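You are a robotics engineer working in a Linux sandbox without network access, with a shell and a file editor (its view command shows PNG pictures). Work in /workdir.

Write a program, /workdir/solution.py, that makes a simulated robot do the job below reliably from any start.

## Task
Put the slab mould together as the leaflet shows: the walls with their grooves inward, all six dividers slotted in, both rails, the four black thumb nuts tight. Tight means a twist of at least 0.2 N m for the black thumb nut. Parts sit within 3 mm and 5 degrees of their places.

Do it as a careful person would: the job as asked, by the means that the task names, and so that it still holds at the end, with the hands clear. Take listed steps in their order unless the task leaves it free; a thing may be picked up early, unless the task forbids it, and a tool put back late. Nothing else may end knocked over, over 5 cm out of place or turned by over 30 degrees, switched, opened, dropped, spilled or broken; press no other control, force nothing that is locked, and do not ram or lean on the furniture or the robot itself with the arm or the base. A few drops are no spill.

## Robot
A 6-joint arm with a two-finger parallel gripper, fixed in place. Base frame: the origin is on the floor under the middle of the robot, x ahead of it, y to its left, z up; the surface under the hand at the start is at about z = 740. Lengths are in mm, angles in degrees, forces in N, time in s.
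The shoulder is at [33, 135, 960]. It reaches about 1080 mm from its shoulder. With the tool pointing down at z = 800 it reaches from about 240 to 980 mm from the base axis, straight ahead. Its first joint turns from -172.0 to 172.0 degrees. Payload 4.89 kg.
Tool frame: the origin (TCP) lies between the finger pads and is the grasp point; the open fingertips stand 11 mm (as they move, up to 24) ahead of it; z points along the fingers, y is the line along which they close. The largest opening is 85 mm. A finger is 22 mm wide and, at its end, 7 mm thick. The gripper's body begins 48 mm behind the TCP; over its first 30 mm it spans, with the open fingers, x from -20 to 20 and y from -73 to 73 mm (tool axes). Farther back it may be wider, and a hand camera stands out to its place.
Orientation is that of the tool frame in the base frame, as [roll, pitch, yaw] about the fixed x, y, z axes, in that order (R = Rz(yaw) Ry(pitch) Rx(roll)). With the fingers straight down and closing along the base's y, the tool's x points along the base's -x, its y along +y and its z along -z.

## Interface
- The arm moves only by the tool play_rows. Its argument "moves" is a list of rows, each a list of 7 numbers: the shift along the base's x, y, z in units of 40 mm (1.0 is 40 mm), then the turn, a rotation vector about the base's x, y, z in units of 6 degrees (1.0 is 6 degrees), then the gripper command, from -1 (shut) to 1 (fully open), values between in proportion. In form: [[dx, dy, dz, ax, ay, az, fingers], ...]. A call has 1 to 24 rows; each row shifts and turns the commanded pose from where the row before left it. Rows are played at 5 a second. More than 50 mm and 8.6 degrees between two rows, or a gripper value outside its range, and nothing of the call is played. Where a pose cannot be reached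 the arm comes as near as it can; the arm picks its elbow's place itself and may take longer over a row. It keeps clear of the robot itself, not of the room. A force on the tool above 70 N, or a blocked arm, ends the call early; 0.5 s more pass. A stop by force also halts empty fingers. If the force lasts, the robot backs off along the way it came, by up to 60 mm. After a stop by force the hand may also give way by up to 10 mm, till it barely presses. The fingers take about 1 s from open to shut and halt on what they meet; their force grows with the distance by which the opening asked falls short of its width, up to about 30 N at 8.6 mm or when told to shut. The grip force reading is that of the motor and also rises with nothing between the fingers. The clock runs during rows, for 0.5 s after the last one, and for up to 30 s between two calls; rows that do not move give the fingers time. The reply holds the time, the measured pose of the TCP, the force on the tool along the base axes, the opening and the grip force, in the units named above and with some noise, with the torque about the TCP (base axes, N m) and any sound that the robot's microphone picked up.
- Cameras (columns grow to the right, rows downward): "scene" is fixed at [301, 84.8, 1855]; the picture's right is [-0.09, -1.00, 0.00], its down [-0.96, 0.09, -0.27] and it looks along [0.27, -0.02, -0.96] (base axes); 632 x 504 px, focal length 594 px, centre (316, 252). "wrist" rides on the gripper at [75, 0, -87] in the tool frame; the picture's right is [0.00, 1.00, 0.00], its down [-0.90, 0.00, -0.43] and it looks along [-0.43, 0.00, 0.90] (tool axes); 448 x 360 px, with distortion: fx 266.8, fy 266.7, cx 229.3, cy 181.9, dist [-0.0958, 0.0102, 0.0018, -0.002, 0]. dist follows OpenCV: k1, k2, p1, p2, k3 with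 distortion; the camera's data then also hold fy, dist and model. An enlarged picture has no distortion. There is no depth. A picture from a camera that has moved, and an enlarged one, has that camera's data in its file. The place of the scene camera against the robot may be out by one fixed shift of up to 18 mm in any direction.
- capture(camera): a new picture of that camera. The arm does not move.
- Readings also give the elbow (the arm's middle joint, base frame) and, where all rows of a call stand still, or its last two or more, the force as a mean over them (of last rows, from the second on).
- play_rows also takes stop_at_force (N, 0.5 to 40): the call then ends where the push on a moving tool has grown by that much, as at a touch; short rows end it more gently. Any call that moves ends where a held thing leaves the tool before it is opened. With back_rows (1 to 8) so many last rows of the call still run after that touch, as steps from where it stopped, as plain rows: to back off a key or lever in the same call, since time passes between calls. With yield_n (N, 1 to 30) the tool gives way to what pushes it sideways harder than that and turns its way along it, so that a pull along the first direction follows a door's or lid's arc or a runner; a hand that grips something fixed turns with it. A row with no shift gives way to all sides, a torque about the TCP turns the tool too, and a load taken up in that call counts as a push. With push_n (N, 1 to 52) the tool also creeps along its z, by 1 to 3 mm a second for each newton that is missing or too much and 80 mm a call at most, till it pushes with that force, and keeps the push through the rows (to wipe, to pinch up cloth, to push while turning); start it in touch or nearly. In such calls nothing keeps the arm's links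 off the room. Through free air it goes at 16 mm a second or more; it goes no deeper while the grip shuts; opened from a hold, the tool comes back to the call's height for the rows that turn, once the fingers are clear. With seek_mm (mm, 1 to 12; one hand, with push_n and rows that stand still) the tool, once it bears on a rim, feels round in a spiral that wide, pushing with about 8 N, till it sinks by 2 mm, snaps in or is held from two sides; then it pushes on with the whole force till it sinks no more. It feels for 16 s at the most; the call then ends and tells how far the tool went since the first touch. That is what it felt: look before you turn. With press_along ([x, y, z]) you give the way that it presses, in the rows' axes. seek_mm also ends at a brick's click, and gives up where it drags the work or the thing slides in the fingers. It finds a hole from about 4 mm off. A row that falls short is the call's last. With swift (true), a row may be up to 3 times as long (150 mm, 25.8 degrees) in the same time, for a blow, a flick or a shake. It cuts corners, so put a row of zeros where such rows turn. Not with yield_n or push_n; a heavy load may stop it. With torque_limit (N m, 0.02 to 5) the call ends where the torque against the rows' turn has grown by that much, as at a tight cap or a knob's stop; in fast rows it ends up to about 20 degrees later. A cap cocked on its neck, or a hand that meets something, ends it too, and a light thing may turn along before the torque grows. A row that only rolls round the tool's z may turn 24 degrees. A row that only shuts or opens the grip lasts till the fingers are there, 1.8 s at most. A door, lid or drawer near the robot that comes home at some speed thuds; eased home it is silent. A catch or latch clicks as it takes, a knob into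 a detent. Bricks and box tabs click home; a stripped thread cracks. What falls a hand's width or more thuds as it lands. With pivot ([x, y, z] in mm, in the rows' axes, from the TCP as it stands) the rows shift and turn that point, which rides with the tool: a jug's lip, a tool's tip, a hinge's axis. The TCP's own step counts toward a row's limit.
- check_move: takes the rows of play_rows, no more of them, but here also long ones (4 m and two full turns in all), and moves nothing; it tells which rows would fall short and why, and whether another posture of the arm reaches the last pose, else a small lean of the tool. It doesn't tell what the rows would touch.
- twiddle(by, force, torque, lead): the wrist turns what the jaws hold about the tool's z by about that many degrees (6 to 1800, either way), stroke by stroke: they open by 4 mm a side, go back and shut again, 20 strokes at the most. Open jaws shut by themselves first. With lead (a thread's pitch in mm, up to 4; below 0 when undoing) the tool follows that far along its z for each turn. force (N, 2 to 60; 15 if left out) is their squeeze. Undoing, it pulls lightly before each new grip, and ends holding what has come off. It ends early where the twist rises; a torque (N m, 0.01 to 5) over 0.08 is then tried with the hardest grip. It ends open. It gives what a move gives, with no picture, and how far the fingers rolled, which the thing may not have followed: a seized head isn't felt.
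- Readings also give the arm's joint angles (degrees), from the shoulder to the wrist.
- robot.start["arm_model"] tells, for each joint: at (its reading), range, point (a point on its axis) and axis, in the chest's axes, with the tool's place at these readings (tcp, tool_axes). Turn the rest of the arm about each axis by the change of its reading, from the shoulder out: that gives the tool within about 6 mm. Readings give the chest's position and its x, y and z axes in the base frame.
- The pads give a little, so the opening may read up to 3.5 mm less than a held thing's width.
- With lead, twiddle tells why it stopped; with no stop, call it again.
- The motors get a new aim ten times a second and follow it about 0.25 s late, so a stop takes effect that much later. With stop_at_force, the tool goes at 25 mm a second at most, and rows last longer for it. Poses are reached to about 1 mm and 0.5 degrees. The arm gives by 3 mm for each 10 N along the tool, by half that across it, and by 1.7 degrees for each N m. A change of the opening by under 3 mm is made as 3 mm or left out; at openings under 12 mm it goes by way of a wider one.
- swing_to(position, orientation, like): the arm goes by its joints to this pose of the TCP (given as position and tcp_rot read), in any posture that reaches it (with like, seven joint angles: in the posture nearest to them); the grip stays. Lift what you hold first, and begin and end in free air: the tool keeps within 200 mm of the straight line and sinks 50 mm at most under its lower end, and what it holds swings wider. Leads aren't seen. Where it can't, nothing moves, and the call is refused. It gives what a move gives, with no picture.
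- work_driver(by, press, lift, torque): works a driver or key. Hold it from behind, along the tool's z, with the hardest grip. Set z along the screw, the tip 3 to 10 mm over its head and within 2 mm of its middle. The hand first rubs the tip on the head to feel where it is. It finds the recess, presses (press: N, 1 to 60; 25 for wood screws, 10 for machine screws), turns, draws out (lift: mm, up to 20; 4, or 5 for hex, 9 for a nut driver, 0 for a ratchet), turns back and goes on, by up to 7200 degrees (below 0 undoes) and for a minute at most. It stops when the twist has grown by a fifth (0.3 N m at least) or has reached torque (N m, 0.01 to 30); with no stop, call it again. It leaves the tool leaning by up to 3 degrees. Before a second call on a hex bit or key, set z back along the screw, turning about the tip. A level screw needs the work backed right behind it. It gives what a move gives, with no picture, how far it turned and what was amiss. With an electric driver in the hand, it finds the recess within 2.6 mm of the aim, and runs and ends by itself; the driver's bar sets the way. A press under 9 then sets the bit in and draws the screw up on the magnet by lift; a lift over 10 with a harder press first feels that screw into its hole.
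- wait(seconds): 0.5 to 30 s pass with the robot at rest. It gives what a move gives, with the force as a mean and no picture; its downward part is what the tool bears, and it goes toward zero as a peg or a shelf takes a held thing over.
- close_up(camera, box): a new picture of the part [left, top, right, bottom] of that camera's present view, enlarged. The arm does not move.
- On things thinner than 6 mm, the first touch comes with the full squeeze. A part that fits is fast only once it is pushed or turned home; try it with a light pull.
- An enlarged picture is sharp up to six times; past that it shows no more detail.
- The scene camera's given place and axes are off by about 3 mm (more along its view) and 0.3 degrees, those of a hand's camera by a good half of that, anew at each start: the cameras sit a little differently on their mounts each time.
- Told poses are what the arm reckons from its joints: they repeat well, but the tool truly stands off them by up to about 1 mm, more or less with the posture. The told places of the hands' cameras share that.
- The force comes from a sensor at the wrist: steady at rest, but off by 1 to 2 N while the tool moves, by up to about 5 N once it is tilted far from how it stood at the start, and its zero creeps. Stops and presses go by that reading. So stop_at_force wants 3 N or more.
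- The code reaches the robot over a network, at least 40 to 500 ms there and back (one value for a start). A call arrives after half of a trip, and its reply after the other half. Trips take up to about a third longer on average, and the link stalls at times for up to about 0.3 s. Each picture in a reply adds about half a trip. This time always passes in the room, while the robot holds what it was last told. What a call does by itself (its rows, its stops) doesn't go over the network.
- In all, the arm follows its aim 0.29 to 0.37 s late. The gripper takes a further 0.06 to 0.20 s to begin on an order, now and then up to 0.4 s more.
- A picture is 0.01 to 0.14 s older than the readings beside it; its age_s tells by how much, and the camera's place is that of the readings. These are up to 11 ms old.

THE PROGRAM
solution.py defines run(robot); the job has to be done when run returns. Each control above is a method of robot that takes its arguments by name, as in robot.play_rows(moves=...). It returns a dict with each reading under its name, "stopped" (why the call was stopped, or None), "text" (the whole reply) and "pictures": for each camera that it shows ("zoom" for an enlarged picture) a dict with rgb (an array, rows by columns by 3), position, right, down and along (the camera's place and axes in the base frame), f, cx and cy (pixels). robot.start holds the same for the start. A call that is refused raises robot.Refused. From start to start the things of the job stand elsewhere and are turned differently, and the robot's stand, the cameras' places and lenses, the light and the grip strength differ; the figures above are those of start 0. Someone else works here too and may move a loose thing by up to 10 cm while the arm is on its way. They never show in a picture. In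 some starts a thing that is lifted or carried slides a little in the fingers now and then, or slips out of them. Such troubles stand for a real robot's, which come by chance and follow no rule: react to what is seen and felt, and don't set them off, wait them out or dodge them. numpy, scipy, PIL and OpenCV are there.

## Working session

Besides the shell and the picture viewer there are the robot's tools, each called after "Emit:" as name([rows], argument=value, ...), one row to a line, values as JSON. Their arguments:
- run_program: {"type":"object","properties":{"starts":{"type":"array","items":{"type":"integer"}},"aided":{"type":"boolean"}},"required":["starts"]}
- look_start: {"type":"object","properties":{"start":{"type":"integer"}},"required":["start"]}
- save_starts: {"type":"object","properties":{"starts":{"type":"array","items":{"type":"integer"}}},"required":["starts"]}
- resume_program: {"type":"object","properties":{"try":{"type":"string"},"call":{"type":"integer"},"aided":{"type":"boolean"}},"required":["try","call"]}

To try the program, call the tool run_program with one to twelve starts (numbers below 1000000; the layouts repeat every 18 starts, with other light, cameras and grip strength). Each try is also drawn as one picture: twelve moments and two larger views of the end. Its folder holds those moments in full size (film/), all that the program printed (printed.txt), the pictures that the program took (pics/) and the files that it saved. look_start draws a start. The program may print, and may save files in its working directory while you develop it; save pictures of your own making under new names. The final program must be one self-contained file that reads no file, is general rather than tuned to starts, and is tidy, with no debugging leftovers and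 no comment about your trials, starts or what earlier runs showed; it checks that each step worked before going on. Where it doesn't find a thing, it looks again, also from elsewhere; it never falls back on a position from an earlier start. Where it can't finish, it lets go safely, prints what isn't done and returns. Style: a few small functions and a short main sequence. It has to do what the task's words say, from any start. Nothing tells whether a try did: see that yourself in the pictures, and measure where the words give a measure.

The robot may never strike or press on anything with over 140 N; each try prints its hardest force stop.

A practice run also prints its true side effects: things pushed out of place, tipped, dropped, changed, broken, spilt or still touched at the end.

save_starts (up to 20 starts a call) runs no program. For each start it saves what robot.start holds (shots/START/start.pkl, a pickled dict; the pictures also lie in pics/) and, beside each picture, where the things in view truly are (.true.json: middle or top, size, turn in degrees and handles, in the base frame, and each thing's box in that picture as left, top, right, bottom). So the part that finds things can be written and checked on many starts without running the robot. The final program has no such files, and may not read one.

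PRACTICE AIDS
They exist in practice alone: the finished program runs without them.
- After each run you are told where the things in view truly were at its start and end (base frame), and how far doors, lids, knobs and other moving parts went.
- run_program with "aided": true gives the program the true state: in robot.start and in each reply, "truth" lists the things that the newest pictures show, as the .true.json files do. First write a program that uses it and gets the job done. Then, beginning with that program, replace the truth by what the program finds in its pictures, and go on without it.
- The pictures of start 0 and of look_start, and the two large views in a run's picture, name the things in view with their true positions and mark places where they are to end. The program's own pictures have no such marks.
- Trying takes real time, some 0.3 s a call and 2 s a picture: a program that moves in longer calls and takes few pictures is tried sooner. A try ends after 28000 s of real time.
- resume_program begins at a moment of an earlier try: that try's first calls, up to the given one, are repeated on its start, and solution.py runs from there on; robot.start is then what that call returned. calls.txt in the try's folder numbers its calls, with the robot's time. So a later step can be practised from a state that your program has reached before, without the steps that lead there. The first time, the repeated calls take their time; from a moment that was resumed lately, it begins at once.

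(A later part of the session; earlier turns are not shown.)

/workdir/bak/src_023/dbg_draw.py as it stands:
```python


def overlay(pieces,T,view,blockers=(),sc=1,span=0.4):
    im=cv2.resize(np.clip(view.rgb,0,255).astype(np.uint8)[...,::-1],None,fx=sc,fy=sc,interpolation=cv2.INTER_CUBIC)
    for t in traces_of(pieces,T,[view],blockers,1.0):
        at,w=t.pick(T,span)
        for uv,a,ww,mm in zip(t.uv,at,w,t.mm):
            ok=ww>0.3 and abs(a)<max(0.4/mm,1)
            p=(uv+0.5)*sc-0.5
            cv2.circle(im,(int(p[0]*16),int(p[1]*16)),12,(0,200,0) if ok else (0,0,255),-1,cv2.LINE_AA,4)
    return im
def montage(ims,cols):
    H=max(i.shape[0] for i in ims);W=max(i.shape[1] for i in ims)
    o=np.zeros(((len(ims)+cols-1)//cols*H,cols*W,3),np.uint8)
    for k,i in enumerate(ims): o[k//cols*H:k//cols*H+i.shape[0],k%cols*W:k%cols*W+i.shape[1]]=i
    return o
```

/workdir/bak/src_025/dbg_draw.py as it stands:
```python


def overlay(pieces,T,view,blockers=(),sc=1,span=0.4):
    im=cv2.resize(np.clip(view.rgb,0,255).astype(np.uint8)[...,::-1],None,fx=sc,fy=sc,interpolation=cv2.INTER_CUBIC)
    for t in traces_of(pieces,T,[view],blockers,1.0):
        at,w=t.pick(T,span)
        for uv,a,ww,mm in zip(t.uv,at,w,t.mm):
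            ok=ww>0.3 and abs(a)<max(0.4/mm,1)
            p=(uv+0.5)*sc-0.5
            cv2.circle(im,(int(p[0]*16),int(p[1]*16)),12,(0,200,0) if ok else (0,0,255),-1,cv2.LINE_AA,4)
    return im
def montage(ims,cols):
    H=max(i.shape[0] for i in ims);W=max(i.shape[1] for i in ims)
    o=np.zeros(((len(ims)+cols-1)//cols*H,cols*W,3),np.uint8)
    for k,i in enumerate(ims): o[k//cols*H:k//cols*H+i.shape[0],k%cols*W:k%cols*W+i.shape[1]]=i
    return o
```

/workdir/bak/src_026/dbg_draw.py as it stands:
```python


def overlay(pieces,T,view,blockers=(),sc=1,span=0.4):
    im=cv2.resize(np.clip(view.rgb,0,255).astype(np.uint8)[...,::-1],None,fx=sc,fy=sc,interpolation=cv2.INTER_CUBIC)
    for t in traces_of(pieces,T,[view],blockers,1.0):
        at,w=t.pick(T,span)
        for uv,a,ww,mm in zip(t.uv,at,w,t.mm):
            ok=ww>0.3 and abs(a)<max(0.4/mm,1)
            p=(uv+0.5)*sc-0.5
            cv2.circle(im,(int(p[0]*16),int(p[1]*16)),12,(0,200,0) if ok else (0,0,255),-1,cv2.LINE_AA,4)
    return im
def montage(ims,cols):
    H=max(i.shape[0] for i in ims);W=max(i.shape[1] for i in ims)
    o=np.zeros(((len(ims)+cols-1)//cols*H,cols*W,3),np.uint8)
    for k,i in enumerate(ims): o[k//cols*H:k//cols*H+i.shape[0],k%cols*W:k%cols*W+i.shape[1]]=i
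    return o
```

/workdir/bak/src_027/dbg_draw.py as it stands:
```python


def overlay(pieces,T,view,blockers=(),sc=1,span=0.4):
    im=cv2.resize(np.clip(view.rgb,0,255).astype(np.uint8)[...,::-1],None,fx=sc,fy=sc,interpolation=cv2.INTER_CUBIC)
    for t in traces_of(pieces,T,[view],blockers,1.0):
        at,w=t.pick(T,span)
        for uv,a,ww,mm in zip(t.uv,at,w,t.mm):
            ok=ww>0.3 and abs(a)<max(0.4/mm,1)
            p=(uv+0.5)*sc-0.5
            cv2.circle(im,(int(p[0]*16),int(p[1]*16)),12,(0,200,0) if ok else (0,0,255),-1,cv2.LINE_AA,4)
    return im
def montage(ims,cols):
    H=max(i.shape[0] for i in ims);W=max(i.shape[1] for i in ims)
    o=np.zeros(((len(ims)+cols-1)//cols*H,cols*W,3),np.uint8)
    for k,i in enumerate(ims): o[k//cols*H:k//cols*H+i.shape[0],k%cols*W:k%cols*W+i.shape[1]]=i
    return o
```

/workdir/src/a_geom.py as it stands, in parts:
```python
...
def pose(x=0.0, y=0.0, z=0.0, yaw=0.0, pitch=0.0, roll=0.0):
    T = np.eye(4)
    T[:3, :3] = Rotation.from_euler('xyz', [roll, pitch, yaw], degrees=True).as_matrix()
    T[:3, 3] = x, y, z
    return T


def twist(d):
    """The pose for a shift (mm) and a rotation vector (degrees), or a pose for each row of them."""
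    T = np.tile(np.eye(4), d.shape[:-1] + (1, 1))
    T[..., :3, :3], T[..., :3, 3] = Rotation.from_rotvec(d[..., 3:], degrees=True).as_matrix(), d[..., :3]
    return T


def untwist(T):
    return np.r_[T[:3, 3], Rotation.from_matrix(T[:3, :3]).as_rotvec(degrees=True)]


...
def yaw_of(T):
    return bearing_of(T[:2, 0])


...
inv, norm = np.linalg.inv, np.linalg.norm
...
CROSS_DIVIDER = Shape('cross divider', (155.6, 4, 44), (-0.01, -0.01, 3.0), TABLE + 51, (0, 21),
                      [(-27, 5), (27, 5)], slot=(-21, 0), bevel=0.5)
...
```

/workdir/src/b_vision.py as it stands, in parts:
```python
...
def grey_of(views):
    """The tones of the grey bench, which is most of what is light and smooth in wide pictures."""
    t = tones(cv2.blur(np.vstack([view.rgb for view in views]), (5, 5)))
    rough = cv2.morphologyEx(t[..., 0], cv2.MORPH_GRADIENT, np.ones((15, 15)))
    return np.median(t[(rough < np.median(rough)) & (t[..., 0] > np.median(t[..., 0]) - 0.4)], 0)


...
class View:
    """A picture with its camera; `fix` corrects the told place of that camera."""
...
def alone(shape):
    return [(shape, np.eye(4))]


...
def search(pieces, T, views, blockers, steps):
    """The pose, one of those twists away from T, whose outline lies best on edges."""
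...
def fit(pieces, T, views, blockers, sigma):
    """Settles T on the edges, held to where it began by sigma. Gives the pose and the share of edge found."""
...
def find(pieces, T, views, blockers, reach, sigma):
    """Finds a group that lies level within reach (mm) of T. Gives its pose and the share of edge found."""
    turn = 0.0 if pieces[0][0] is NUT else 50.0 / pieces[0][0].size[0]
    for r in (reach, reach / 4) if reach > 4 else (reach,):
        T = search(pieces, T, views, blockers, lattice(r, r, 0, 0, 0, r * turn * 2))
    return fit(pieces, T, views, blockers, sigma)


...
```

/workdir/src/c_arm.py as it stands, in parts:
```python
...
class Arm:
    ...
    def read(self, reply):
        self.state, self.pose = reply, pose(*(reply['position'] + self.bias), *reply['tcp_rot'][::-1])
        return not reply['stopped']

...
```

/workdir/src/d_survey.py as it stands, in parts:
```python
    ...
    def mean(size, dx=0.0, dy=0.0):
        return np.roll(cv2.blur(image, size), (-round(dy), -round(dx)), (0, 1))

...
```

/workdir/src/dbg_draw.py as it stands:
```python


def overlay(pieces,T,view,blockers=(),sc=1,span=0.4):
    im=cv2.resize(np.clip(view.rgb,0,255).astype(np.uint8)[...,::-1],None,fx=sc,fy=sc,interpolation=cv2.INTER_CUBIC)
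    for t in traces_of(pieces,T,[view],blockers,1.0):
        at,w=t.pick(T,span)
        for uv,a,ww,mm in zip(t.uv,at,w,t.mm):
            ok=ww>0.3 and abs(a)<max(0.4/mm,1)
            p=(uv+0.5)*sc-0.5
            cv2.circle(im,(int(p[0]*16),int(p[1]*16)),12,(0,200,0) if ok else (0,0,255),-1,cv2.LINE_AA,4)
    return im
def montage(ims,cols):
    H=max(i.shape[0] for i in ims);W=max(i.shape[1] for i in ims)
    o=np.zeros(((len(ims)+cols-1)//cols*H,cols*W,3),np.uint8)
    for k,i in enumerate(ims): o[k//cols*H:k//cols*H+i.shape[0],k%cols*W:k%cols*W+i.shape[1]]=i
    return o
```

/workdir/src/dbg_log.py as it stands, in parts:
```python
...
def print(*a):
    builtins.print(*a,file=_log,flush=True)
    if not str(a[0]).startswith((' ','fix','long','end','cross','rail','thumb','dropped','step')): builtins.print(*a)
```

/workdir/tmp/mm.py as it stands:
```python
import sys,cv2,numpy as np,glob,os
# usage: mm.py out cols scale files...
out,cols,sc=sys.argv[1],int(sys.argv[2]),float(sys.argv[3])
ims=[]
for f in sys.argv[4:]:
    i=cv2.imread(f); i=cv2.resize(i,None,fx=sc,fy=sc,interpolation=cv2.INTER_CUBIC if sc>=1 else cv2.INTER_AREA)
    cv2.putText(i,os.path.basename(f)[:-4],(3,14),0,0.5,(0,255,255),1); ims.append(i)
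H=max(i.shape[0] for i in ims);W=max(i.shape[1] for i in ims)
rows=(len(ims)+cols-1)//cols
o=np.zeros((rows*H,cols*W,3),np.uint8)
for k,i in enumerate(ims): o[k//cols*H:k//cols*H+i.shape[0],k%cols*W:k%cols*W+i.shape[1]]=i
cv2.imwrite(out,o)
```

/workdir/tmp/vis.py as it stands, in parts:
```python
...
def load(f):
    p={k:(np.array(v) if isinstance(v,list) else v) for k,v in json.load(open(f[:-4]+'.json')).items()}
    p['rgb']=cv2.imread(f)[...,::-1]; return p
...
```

Emit:
run_program(starts=[146], aided=true)

```text
start 146: the program ran to its end; ended at 37 s after 92 calls; force stops 0; side effects: none; picture: runs/029_start146/film.png
truly, at the start (base frame, mm): slab mould base middle [439.0, -231.0, 784.0], turned -98.0 degrees; long wall middle [537.0, 133.0, 762.0], turned 85.0 degrees; end wall middle [834.0, -536.0, 762.0], turned 53.0 degrees; long divider middle [706.0, -603.0, 769.0], turned -97.0 degrees; clamp rail middle [668.0, 73.0, 756.0], turned -78.0 degrees; long wall middle [601.0, 96.0, 762.0], turned 89.0 degrees; end wall middle [679.0, -387.0, 762.0], turned -25.0 degrees; long divider middle [740.0, -607.0, 769.0], turned -97.0 degrees; clamp rail middle [721.0, 85.0, 756.0], turned -78.0 degrees; cross divider middle [571.0, -588.0, 769.0], turned -97.0 degrees; cross divider middle [605.0, -591.0, 769.0], turned -97.0 degrees; cross divider middle [638.0, -595.0, 769.0], turned -97.0 degrees; cross divider middle [672.0, -599.0, 769.0], turned -97.0 degrees; black thumb nut middle [944.0, 39.0, 748.0], turned 35.0 degrees; black thumb nut middle [652.0, -130.0, 748.0], turned 99.0 degrees; black thumb nut middle [752.0, -309.0, 748.0], turned -80.0 degrees
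truly, at the end (base frame, mm): slab mould base middle [439.0, -231.0, 784.0], turned -98.0 degrees; long wall middle [537.0, 133.0, 762.0], turned 85.0 degrees; end wall middle [834.0, -536.0, 762.0], turned 53.0 degrees; long divider middle [706.0, -603.0, 769.0], turned -97.0 degrees; clamp rail middle [668.0, 73.0, 756.0], turned -78.0 degrees; long wall middle [601.0, 96.0, 762.0], turned 89.0 degrees; end wall middle [679.0, -387.0, 762.0], turned -25.0 degrees; long divider middle [740.0, -607.0, 769.0], turned -97.0 degrees; clamp rail middle [721.0, 85.0, 756.0], turned -78.0 degrees; cross divider middle [571.0, -588.0, 769.0], turned -97.0 degrees; cross divider middle [605.0, -591.0, 769.0], turned -97.0 degrees; cross divider middle [638.0, -595.0, 769.0], turned -97.0 degrees; cross divider middle [672.0, -599.0, 769.0], turned -97.0 degrees; black thumb nut middle [944.0, 39.0, 748.0], turned 35.0 degrees; black thumb nut middle [652.0, -130.0, 748.0], turned 99.0 degrees; black thumb nut middle [752.0, -309.0, 748.0], turned -80.0 degrees
': [531.5, -320.2, 66.3], 'tool_axes': [[-1.0, -0.0006, 0.0011], [-0.0006, 1.0, 0.0001], [-0.0011, 0.0001, -1.0]]}
{'stopped': None, 'text': 'every row is in reach', 'every row is in reach': '', 'truth': [{'name': 'slab mould base', 'centre': [439.0, -231.0, 784.0], 'size': [290.0, 230.0, 88.0], 'yaw': -98.0, 'tilt': 0, 'foot_top_z': [740.0, 828.0]}, {'name': 'long wall', 'centre': [537.0, 133.0, 762.0], 'size': [264.0, 24.0, 45.0], 'yaw': 85.0, 'tilt': 0, 'foot_top_z': [740.0, 785.0]}, {'name': 'end wall', 'centre': [834.0, -536.0, 762.0], 'size': [166.0, 16.0, 45.0], 'yaw': 53.0, 'tilt': 0, 'foot_top_z': [740.0, 785.0]}, {'name': 'long divider', 'centre': [706.0, -603.0, 769.0], 'size': [224.0, 4.0, 44.0], 'yaw': -97.0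, 'tilt': 0, 'foot_top_z': [747.0, 791.0]}, {'name': 'clamp rail', 'centre': [668.0, 73.0, 756.0], 'size': [212.0, 20.0, 9.0], 'yaw': -78.0, 'tilt': 0, 'foot_top_z': [752.0, 761.0]}, {'name': 'long wall', 'centre': [601.0, 96.0, 762.0], 'size': [264.0, 24.0, 45.0], 'yaw': 89.0, 'tilt': 0, 'foot_top_z': [740.0, 785.0]}, {'name': 'end wall', 'centre': [679.0, -387.0, 762.0], 'size': [166.0, 16.0, 45.0], 'yaw': -25.0, 'tilt': 0, 'foot_top_z': [740.0, 785.0]}, {'name': 'long divider', 'centre': [740.0, -607.0, 769.0], 'size': [224.0, 4.0, 44.0], 'yaw': -97.0, 'tilt': 0, 'foot_top_z': [747.0, 791.0]}, {'name': 'clamp rail', 'centre': [721.0, 85.0, 756.0], 'size': [212.0, 20.0, 9.0], 'yaw': -78.0, 'tilt': 0, 'foot_top_z': [752.0, 761.0]}, {'name': 'cross divider', 'centre': [571.0, -588.0, 769.0], 'size': [156.0, 4.0, 44.0], 'yaw': -97.0, 'tilt': 0, 'foot_top_z': [747.0, 791.0]}, {'name': 'cross divider', 'centre': [605.0, -591.0, 769.0], 'size': [156.0, 4.0, 44.0], 'yaw': -97.0, 'tilt': 0, 'foot_top_z': [747.0, 791.0]}, {'name': 'cross divider', 'centre': [638.0, -595.0, 769.0], 'size': [156.0, 4.0, 44.0], 'yaw': -97.0, 'tilt': 0, 'foot_top_z': [747.0, 791.0]}, {'name': 'cross divider', 'centre': [672.0, -599.0, 769.0], 'size': [156.0, 4.0, 44.0], 'yaw': -97.0, 'tilt': 0, 'foot_top_z': [747.0, 791.0]}, {'name': 'black thumb nut', 'centre': [944.0, 39.0, 748.0], 'size': [26.0, 26.0, 16.0], 'yaw': 35.0, 'tilt': 0, 'foot_top_z': [740.0, 756.0]}, {'name': 'black thumb nut', 'centre': [652.0, -130.0, 748.0], 'size': [26.0, 26.0, 16.0], 'yaw': 99.0, 'tilt': 0, 'foot_top_z': [740.0, 756.0]}, {'name': 'black thumb nut', 'centre': [752.0, -309.0, 748.0], 'size': [26.0, 26.0, 16.0], 'yaw': -80.0, 'tilt': 0, 'foot_top_z': [740.0, 756.0]}], 'pictures': {}}
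```

```bash
cd /workdir && python3 - <<'EOF'
import pickle,re
o=pickle.load(open('runs/029_start146/log.pkl','rb'))
ys=sorted({r[1] for r in o}); print('    ',' '.join('%6d'%y for y in ys))
for x in sorted({r[0] for r in o}):
    print(x,' ',' '.join('%6s'%('.' if 'every' in t else re.search(r'row (\d)',t).group(1)+('B' if 'body' in t else 'o')+str(int(float(re.search(r'short by ([\d.]+)',t).group(1))))) for xx,y,z,t in o if xx==x))
print([t for x,y,z,t in o if 'every' not in t][-1]); print([t for x,y,z,t in o if 'every' not in t][3])
d=pickle.load(open('shots/0/start.pkl','rb')) if __import__('os').path.exists('shots/0/start.pkl') else None
print(d['arm_model'])
EOF
```

```text
       -360   -300   -240   -180   -120    -60      0     60    120    180    240    300    360
160        .      .   2B45  2B165   1B62   1B71   1B82   1B81   1B62  2B163   1B37   1B76  1B102
200        .      .      .  2B103    1B4   1B39   1B45   1B40  2B185   2B98    1B9   1B43      .
240        .      .      .   2B54  2B142  2B182    1B6  2B182  2B140   2B54      .      .      .
280        .      .      .      .   2B59  2B100  2B130   2B98   2B58      .      .      .      .
320        .      .      .      .      .   2B29   2B43   2B29      .      .      .      .      .
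360        .      .      .      .      .      .      .      .      .      .      .      .      .
400        .      .      .      .      .      .      .      .      .      .      .      .      .
would fall short: row 2 (row 2: the arm would meet the robot's body; short by 29.0 mm and 0.0 degrees; no clear posture reaches the last pose from here; it does with the tool turned by [-14.0, 4.0, 0.0] degrees about the base axes)
would fall short: row 1, 2 (row 1: the arm would meet the robot's body; short by 71.0 mm and 26.0 degrees; no clear posture reaches the last pose from here)
{'at': [11.16, -9.92, 0.0, 108.34, 98.47, 90.03, 11.1], 'range': [[-170.0, 170.0], [-95.0, 112.0], [0.0, 0.0], [2.0, 164.0], [-66.0, 273.0], [-170.0, 170.0], [-175.0, 175.0]], 'point': [[60.0, 0.0, 0.0], [33.3, 135.4, 0.0], [33.3, 135.4, 0.0], [-13.2, -7.3, 418.6], [367.3, 67.7, 361.2], [342.7, 192.3, 361.2], [440.9, 211.6, 261.3]], 'axis': [[0.0, 0.0, 1.0], [-0.1935, 0.9811, 0.0], [0.0, 0.0, 0.0], [-0.1935, 0.9811, 0.0], [0.1935, -0.9811, 0.0], [-0.9811, -0.1935, -0.0008], [0.0009, -0.0003, -1.0]], 'slides': [False, False, False, False, False, False, False], 'tcp': [441.0, 211.6, 119.3], 'tool_axes': [[-1.0, -0.001, -0.0009], [-0.001, 1.0, -0.0003], [0.0009, -0.0003, -1.0]]}
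```

View /workdir/runs/028_start146/film.png

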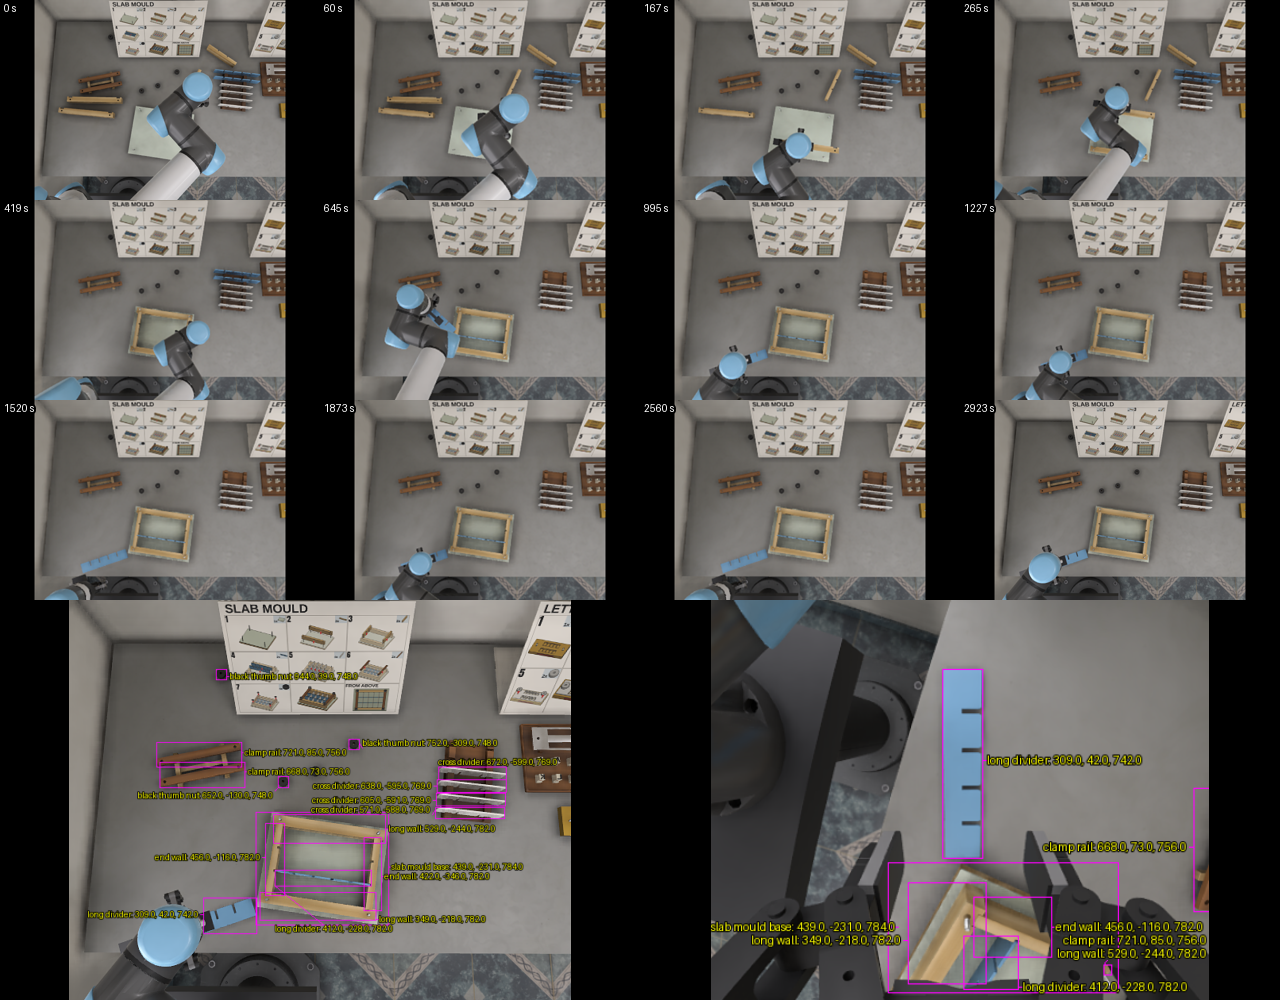

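```bash
cd /workdir && grep -n -A22 "step cross divider 1922" runs/028_start149/log.txt | grep -v " key" | cut -c1-150; ls runs/028_start149/pics | wc -l; ls runs/028_start149/pics | head -4; awk '$2>1922 && $2<1990' runs/028_start149/calls.txt | awk '{printf "%s:%s:%s ",$1,$2,substr($4,1,1)}'; grep -n -B1 -A12 "loose.*0.72" runs/028_start149/log.txt | grep -v " key" | cut -c1-150
```

```text
221:step cross divider 1922.9
222-  grip 8.1 0.1 4.0 True 0 [0. 0. 3.]
223-  loose [-6.25 -9.01  0.11  0.21  0.    0.62] [0.73] 2
224-  grip 0.0 6.1 4.0 True 0 [0. 0. 3.]
225-  closed 4.1 [0.2, 0.2, 1.0] 19.0 [ 0.01  0.21  0.42 -0.09  0.04  0.01]
226-  held [ 0.75 -0.07 -0.03 -0.   -0.    0.02] 0.86 4.1 1949.0
227-  mould [ 0.08  0.06  0.11 -0.   -0.   -0.01] 0.83 6
228-  settle [-0.   -0.16  0.41  0.02  0.05 -0.02] 2
229-  held [ 0.45 -0.08 -0.04 -0.   -0.    0.  ] 0.95 4.1 1964.2
230-  rim [-0.   0.7 28.6] [0.4, -0.2, 2.2]
232-  seek [-0.9 -0.5 27.9] [2.5, 2.1, 8.0] 
233-  rim [-0.6 -0.4 28. ] [0.2, -0.1, 2.1]
234-  seek [-1.2 -0.5 27.6] [0.4, 2.8, 10.7] 
235-  lower True [ 0.02 -0.12 -0.74] [-1.21 -0.46 27.57] [0.4, 2.8, 10.7] [0.02, 0.12, -0.07]
236-  press True 31.4
238-  press True 31.3
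239-cross divider: the cross divider is not down in its seat
240-  hunt 0 [ 629.1 -164.3  811.2] 12 1.08 [1, 1, 1, 1]
241-  truth [([628, -164, 811], 12, [22, 6, 51]), ([608, -449, 769], 0, [71, 288, 9])]
242-  grip 16.0 -2.2 4.0 False 12 [0. 0. 3.]
243-  closed 4.1 [1.0, -0.4, 1.0] 19.5 [ 0.45  0.68  3.42  0.09 -0.35  0.28]
1272
000_scene.json
000_scene.png
000_wrist.json
000_wrist.png
905:1922.9:p 906:1924.5:p 907:1925.7:p 908:1930.3:p 909:1930.6:c 910:1931.2:c 911:1934.4:p 912:1937.8:p 913:1940.2:p 914:1940.5:c 915:1943.2:p 916:1944.8:p 917:1949.0:p 918:1949.3:c 919:1949.8:c 920:1951.9:p 921:1952.2:c 922:1952.7:c 923:1953.2:c 924:1953.6:c 925:1954.1:c 926:1954.6:c 927:1956.4:p 928:1959.3:p 929:1959.6:c 930:1961.8:p 931:1962.1:c 932:1964.2:p 933:1964.7:c 934:1965.0:c 935:1965.5:c 936:1969.5:p 937:1971.6:p 938:1989.1:p 253-  grip 12.6 0.1 4.0 True 0 [0. 0. 3.]
254:  loose [-5.84 -9.07  0.1   0.19  0.    0.65] [0.72] 2
255-  grip 12.7 0.1 4.0 True 0 [0. 0. 3.]
256-  closed 4.1 [-0.4, -0.1, 1.0] 19.4 [-0.24  0.22 -0.35 -0.46  0.01  0.1 ]
257-  held [-0.03 -0.12 -2.81 -0.   -0.06  0.01] 0.89 4.1 2147.5
258-  mould [ 0.32 -0.06  0.13 -0.   -0.    0.  ] 0.87 6
259-  settle [ 0.02 -0.19  0.03 -0.12  0.03 -0.23] 8
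260-  held [-0.86 -0.13  0.09 -0.   -0.   -0.11] 0.96 4.1 2177.6
261-  settle [-0.07  0.17 -0.05 -0.19  0.05 -0.06] 3
262-  held [-0.31 -0.08  0.07 -0.   -0.   -0.  ] 0.95 4.1 2189.3
263-  rim [ 0.9  0.3 28.8] [-0.3, 0.0, 1.8]
264-  seek [ 0.7 -0.1 28.7] [0.2, 1.5, 8.1] 
265-  rim [ 1.1 -0.1 28.8] [0.0, 0.0, 2.1]
266-  seek [ 1.2 -0.4 28.8] [-1.0, 4.0, 11.0] 
```

```bash
cd /workdir && ls runs/028_start149/pics | sed -n '5,8p'; python3 - <<'EOF'
import glob,json
fs=sorted(glob.glob('runs/028_start149/pics/*.json'))
print(json.load(open(fs[5])))
cs=[l.split() for l in open('runs/028_start149/calls.txt')]
cu=[int(c[0]) for c in cs if c[3]=='close_up']
print(len(cu),len(fs),[cu.index(k) for k in (909,910,918,919,933,934)], fs[-1])
EOF
```

```text
003_zoom.json
003_zoom.png
006_zoom.json
006_zoom.png
{'position': [621.5, 53.1, 958.3], 'right': [-0.8859, 0.1659, -0.433], 'down': [-0.3016, 0.5031, 0.8099], 'along': [0.3523, 0.8482, -0.3957], 'f': 233.0, 'cx': 227.9, 'cy': 182.7, 'age_s': 0.032}
634 636 [372, 373, 375, 376, 385, 386] runs/028_start149/pics/999_zoom.json
```

```bash
cd /workdir && ls runs/028_start149/pics | grep png | sort -n | awk -F_ '$1>=900 && $1<940' | tr '\n' ' '; python3 - <<'EOF'
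import json,glob
for f in sorted(glob.glob('runs/028_start149/pics/9[0-3]?_zoom.json')):
    d=json.load(open(f)); print(f[-13:-10],d['position'],round(d['f']),end='; ')
EOF
```

```text
901_zoom.png 903_zoom.png 905_zoom.png 907_zoom.png 908_zoom.png 909_zoom.png 920_zoom.png 921_zoom.png 922_zoom.png 923_zoom.png 925_zoom.png 926_zoom.png 930_zoom.png 935_zoom.png 936_zoom.png 938_zoom.png 939_zoom.png 901 [579.6, -189.9, 948.6] 2384; 903 [578.7, -189.3, 947.8] 2384; 905 [578.7, -190.0, 948.6] 2384; 907 [578.5, -189.8, 948.0] 2384; 908 [578.5, -189.8, 948.0] 611; 909 [578.5, -189.8, 948.0] 651; 920 [640.0, -55.6, 1082.7] 600; 921 [640.0, -55.6, 1082.7] 637; 922 [640.0, -55.6, 1082.7] 595; 923 [640.0, -55.6, 1082.7] 632; 925 [604.3, -371.3, 991.9] 623; 926 [604.3, -371.3, 991.8] 650; 930 [603.0, -370.6, 881.1] 2384; 935 [633.5, -111.4, 992.8] 616; 936 [633.4, -111.4, 992.8] 651; 938 [638.5, -56.7, 992.0] 573; 939 [638.5, -56.7, 992.0] 606; 
```

```bash
cd /workdir && python3 tmp/mm.py tmp/a.jpg 3 1.0 runs/028_start149/pics/{925,926,935}_zoom.png
```

```text
(no output)
```

View /workdir/tmp/a.jpg

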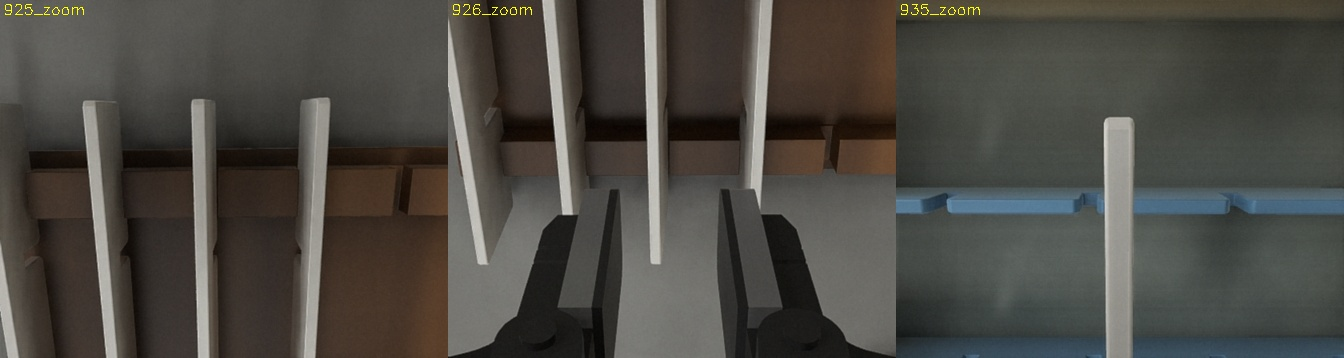

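```bash
cd /workdir && python3 - <<'EOF'
import glob,re,numpy as np
for f in sorted(glob.glob('runs/02[78]_start*/log.txt')):
    L=open(f).read().split('\n'); out=[]; seen=[]; step=''
    for l in L:
        if l.startswith('step'): step=l
        if l.startswith('  seen'):
            n=[float(x) for x in re.findall(r'-?\d+\.?\d*',l)]
            if 'long wall' in l and n[1]<0: seen=[]
            seen.append((l.split('[')[0][7:].strip(),n))
        if 'cross' in step and (l.startswith('  lower')) and len(seen)>=6:
            w=[n[1] for k,n in seen if k=='long wall']; d=[n[1] for k,n in seen if k=='long divider']; e=[n[1] for k,n in seen if k=='end wall']
            z=float(re.findall(r'-?\d+\.?\d*',l)[5])
            s='W%.1f/%.1f E%.1f,%.1f D%.1f/%.1f'%(np.mean(w),w[1]-w[0],*e,np.mean(d),d[1]-d[0])
            out.append((s if not out or s!=last else '')+(' JAM' if z>10 else ' ok')); last=s
    print(f[5:17],' '.join(out))
EOF
```

```text
027_start132 W0.1/182.9 E0.3,1.3 D1.2/54.0 ok  ok  ok  ok
027_start133 W-0.2/181.7 E0.1,-0.3 D-0.1/54.4 ok  ok  ok  ok
027_start134 W0.1/182.0 E-0.2,0.3 D0.2/54.0 ok W0.0/182.0 E-0.0,0.0 D-0.6/54.0 ok  ok  ok
027_start135 W-0.0/182.5 E0.2,0.8 D0.6/53.4 ok  ok  ok  ok
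027_start136 W0.6/181.7 E1.0,0.8 D1.0/54.2 ok  ok  ok  ok
027_start137 W-0.1/182.3 E-0.1,-0.4 D-0.4/53.8 ok  ok  ok  ok
027_start138 W-0.2/182.7 E-0.1,-0.1 D-0.5/53.9 ok  ok  ok  ok
027_start139 W0.3/182.4 E1.0,0.1 D0.6/53.9 ok  ok  ok  ok
027_start140 W0.4/182.4 E1.1,0.5 D0.9/54.1 ok  ok  ok  ok
027_start141 W0.3/182.1 E0.6,1.0 D1.0/53.2 ok  ok  ok  ok
027_start142 W-0.1/181.9 E0.8,-0.4 D0.5/54.6 ok  ok  ok  ok
027_start143 W-0.1/182.0 E-0.5,0.2 D-0.3/53.8 ok  ok  ok  ok
028_start144 
028_start145 W0.2/183.1 E-0.3,-0.3 D-0.6/54.5 JAM W0.4/183.4 E1.6,1.5 D1.8/53.2 ok  ok  ok  ok
028_start146 
028_start147 W-0.5/182.2 E-1.1,-0.7 D-1.1/54.8 ok  ok  ok  ok
028_start148 W0.5/182.7 E1.5,0.6 D1.5/54.4 ok W0.5/182.8 E1.5,0.9 D1.5/54.3 ok  ok  ok
028_start149 W-0.1/181.6 E0.3,-0.1 D0.1/54.6 ok  JAM W0.6/182.9 E1.8,1.6 D2.1/53.4 JAM W0.6/182.7 E1.6,1.7 D2.3/54.2 ok  ok  ok
028_start150 W0.1/182.1 E1.1,-0.2 D0.5/54.7 ok  ok  ok  ok
028_start151 W-0.0/182.2 E0.1,-0.0 D0.1/54.7 ok W0.0/182.3 E0.4,-0.1 D0.3/54.6 ok W-0.1/182.1 E0.2,-0.1 D0.2/54.6 ok  ok
028_start152 W0.1/182.7 E-0.0,-0.6 D-0.5/53.6 ok  ok  ok  ok
028_start153 W-0.2/182.7 E-0.2,0.9 D0.8/54.1 ok  ok  ok  ok
028_start154 W0.8/182.1 E1.0,1.4 D1.3/54.6 ok  ok  ok  ok
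028_start155 W-0.5/182.2 E-1.3,-0.7 D-1.3/54.5 ok W-0.4/182.3 E-1.3,-0.6 D-1.3/54.4 ok
```

```bash
cd /workdir && grep -m2 "^fix" runs/028_start149/log.txt; cat > tmp/ex.py <<'EOF'
import json,sys,re,cv2,glob,numpy as np
src=''.join(open(f).read() for f in sorted(glob.glob('/workdir/src/[a-z]_*.py')))+open('/workdir/src/dbg_draw.py').read()
exec(src); np.set_printoptions(suppress=True,precision=2,linewidth=200)
def getfix(run):
    l=[l for l in open(run+'/log.txt') if l.startswith('fix')][-1]
    return twist(np.array([float(x) for x in re.findall(r'-?\d+\.?\d*',l)][:6]))
def view(run,k,grey=np.zeros(3)):
    f='%s/pics/%03d_zoom'%(run,k); d=json.load(open(f+'.json')); d['rgb']=cv2.imread(f+'.png')[...,::-1]
    return View(d,grey,getfix(run))
def getgrey(run):
    fs=sorted(int(f.split('/')[-1].split('_')[0]) for f in glob.glob(run+'/pics/*_zoom.png'))[:3]
    vs=[view(run,k) for k in fs]
    for v in vs: v.rgb=v.rgb[:v.horizon]
    return grey_of(vs)
EOF
cat > tmp/e1.py <<'EOF'
exec(open('/workdir/tmp/ex.py').read())
run='runs/028_start149'; g=getgrey(run)
vs=[view(run,k,g) for k in (925,926)]
# old place of that divider and fit
for start in (pose(616,-451,791,-105),pose(616,-451,791,75)):
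    T,share=find(alone(CROSS_DIVIDER),start,vs,[],8.0,(5,5,0.4,0.1,0.1,3)); print(T[:3,3],yaw_of(T),share)
T2,share=find(alone(CROSS_DIVIDER),T,vs,[],8.0,(5,5,0.4,0.1,0.1,3)); print(T2[:3,3],yaw_of(T2),share)
T3,share=fit(alone(CROSS_DIVIDER),T2,vs,[],(5,5,3,3,3,3)); print(T3[:3,3],untwist(inv(T2)@T3),share)
cv2.imwrite('tmp/a.jpg',montage([overlay(alone(CROSS_DIVIDER),K,v,sc=1.4) for K in (T,T3) for v in vs],2))
EOF
python3 tmp/e1.py
```

```text
fix [-0.16 -0.68 -0.24 -0.06 -0.05  0.08 -0.02  0.32  0.    0.07  0.18 -0.05] [0.3  0.18 0.19 0.43 0.18 0.26]
[ 613.43 -450.87  790.87] -104.91880812445903 0.7154696132596685
[ 613.43 -450.87  790.87] 75.08119855036205 0.7154696132596685
[ 613.43 -450.86  790.85] 75.07820883837518 0.7154696132596685
[ 613.3  -450.82  791.62] [ 0.01  0.13  0.78 -0.13  0.12 -0.02] 0.7254901960784313
```

View /workdir/tmp/a.jpg

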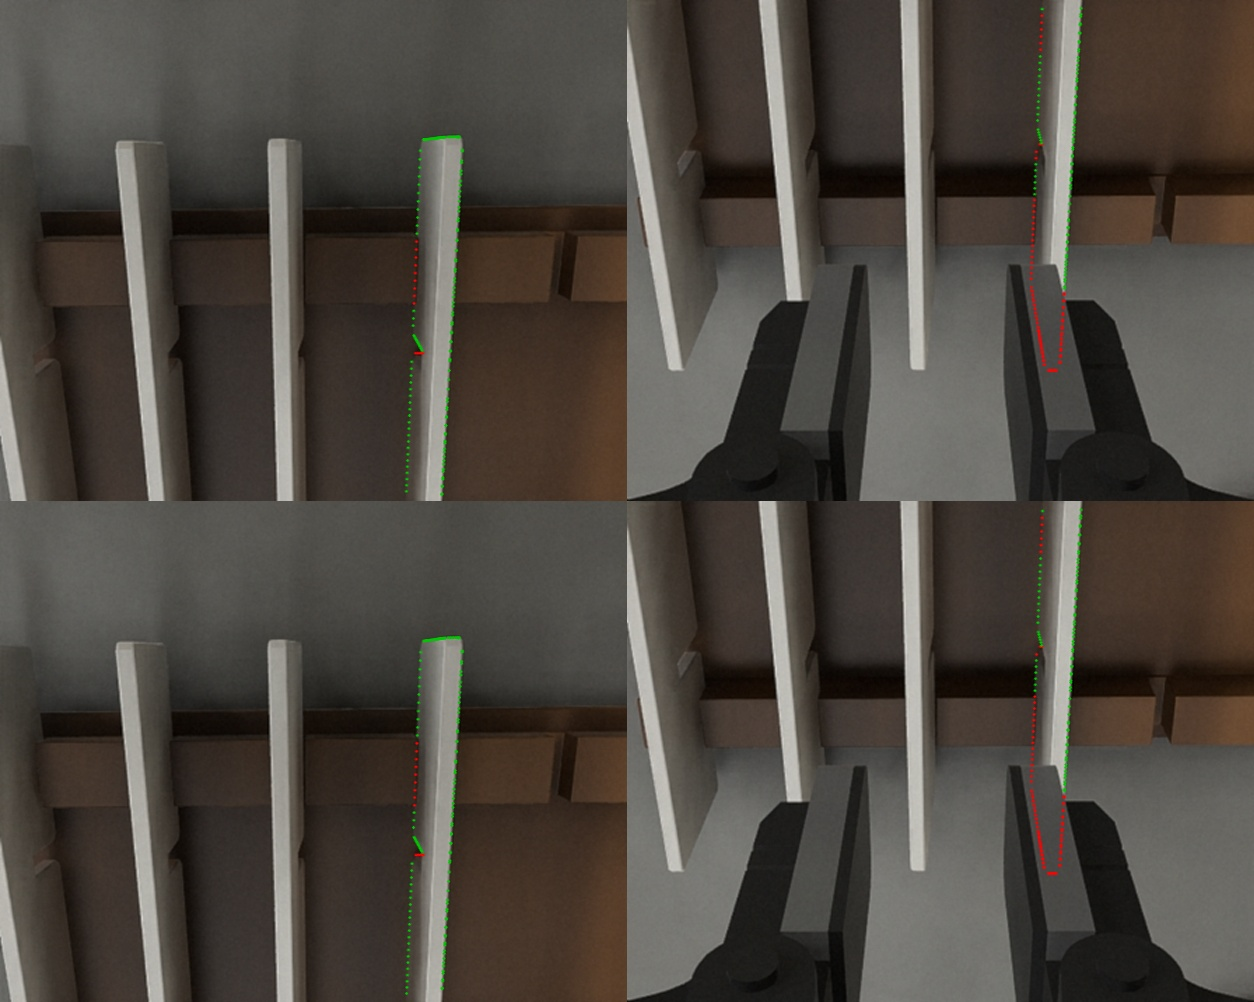

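```bash
cd /workdir && ls && ls src bak tmp && wc -l src/*.py && cat build.sh
```

```text
__pycache__
bak
build.sh
pics
runs
shots
solution.py
src
start0
tmp
bak:
src_023
src_025
src_026
src_027

src:
a_geom.py
b_vision.py
c_arm.py
d_survey.py
d_tumbled.py
dbg_draw.py
dbg_drop.py
dbg_inject.py
dbg_log.py
dbg_nonut.py
dbg_nut.py
dbg_reach.py
dbg_rec1.py
dbg_slide.py
dbg_steps.py
dbg_topple.py
dbg_truth.py
e_plan.py
f_bench.py
g_hand.py
h_job.py

tmp:
a.jpg
a.png
b.png
ba.py
ba2.py
ba3.py
ba4.py
col.py
dl.py
e1.py
ex.py
ex_lib.py
f_job_old.py
fa.py
fb.py
fc.py
fix4.pkl
lg.py
lst.py
m.png
m0.png
m1.png
m2.png
metro.py
mm.py
mont.py
o.jpg
o.png
o1.py
o2.py
rec.py
s1.py
s2.py
s3.py
s4.py
s5.py
s6.py
s7.py
st.py
st2.py
st3.py
t1.py
t2.py
tr.py
v1.py
v2.py
v3.py
vis.py
  175 src/a_geom.py
  214 src/b_vision.py
  183 src/c_arm.py
   82 src/d_survey.py
  113 src/d_tumbled.py
   16 src/dbg_draw.py
   53 src/dbg_drop.py
   62 src/dbg_inject.py
   17 src/dbg_log.py
    3 src/dbg_nonut.py
   20 src/dbg_nut.py
   16 src/dbg_reach.py
   16 src/dbg_rec1.py
   50 src/dbg_slide.py
   31 src/dbg_steps.py
   45 src/dbg_topple.py
   19 src/dbg_truth.py
  121 src/e_plan.py
  220 src/f_bench.py
  176 src/g_hand.py
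  128 src/h_job.py
 1760 total
#!/bin/bash
# usage: build.sh [dbg files...]
cd /workdir; cat src/[a-z]_*.py "$@" > solution.py; python3 -m py_compile solution.py && wc -l solution.py
```

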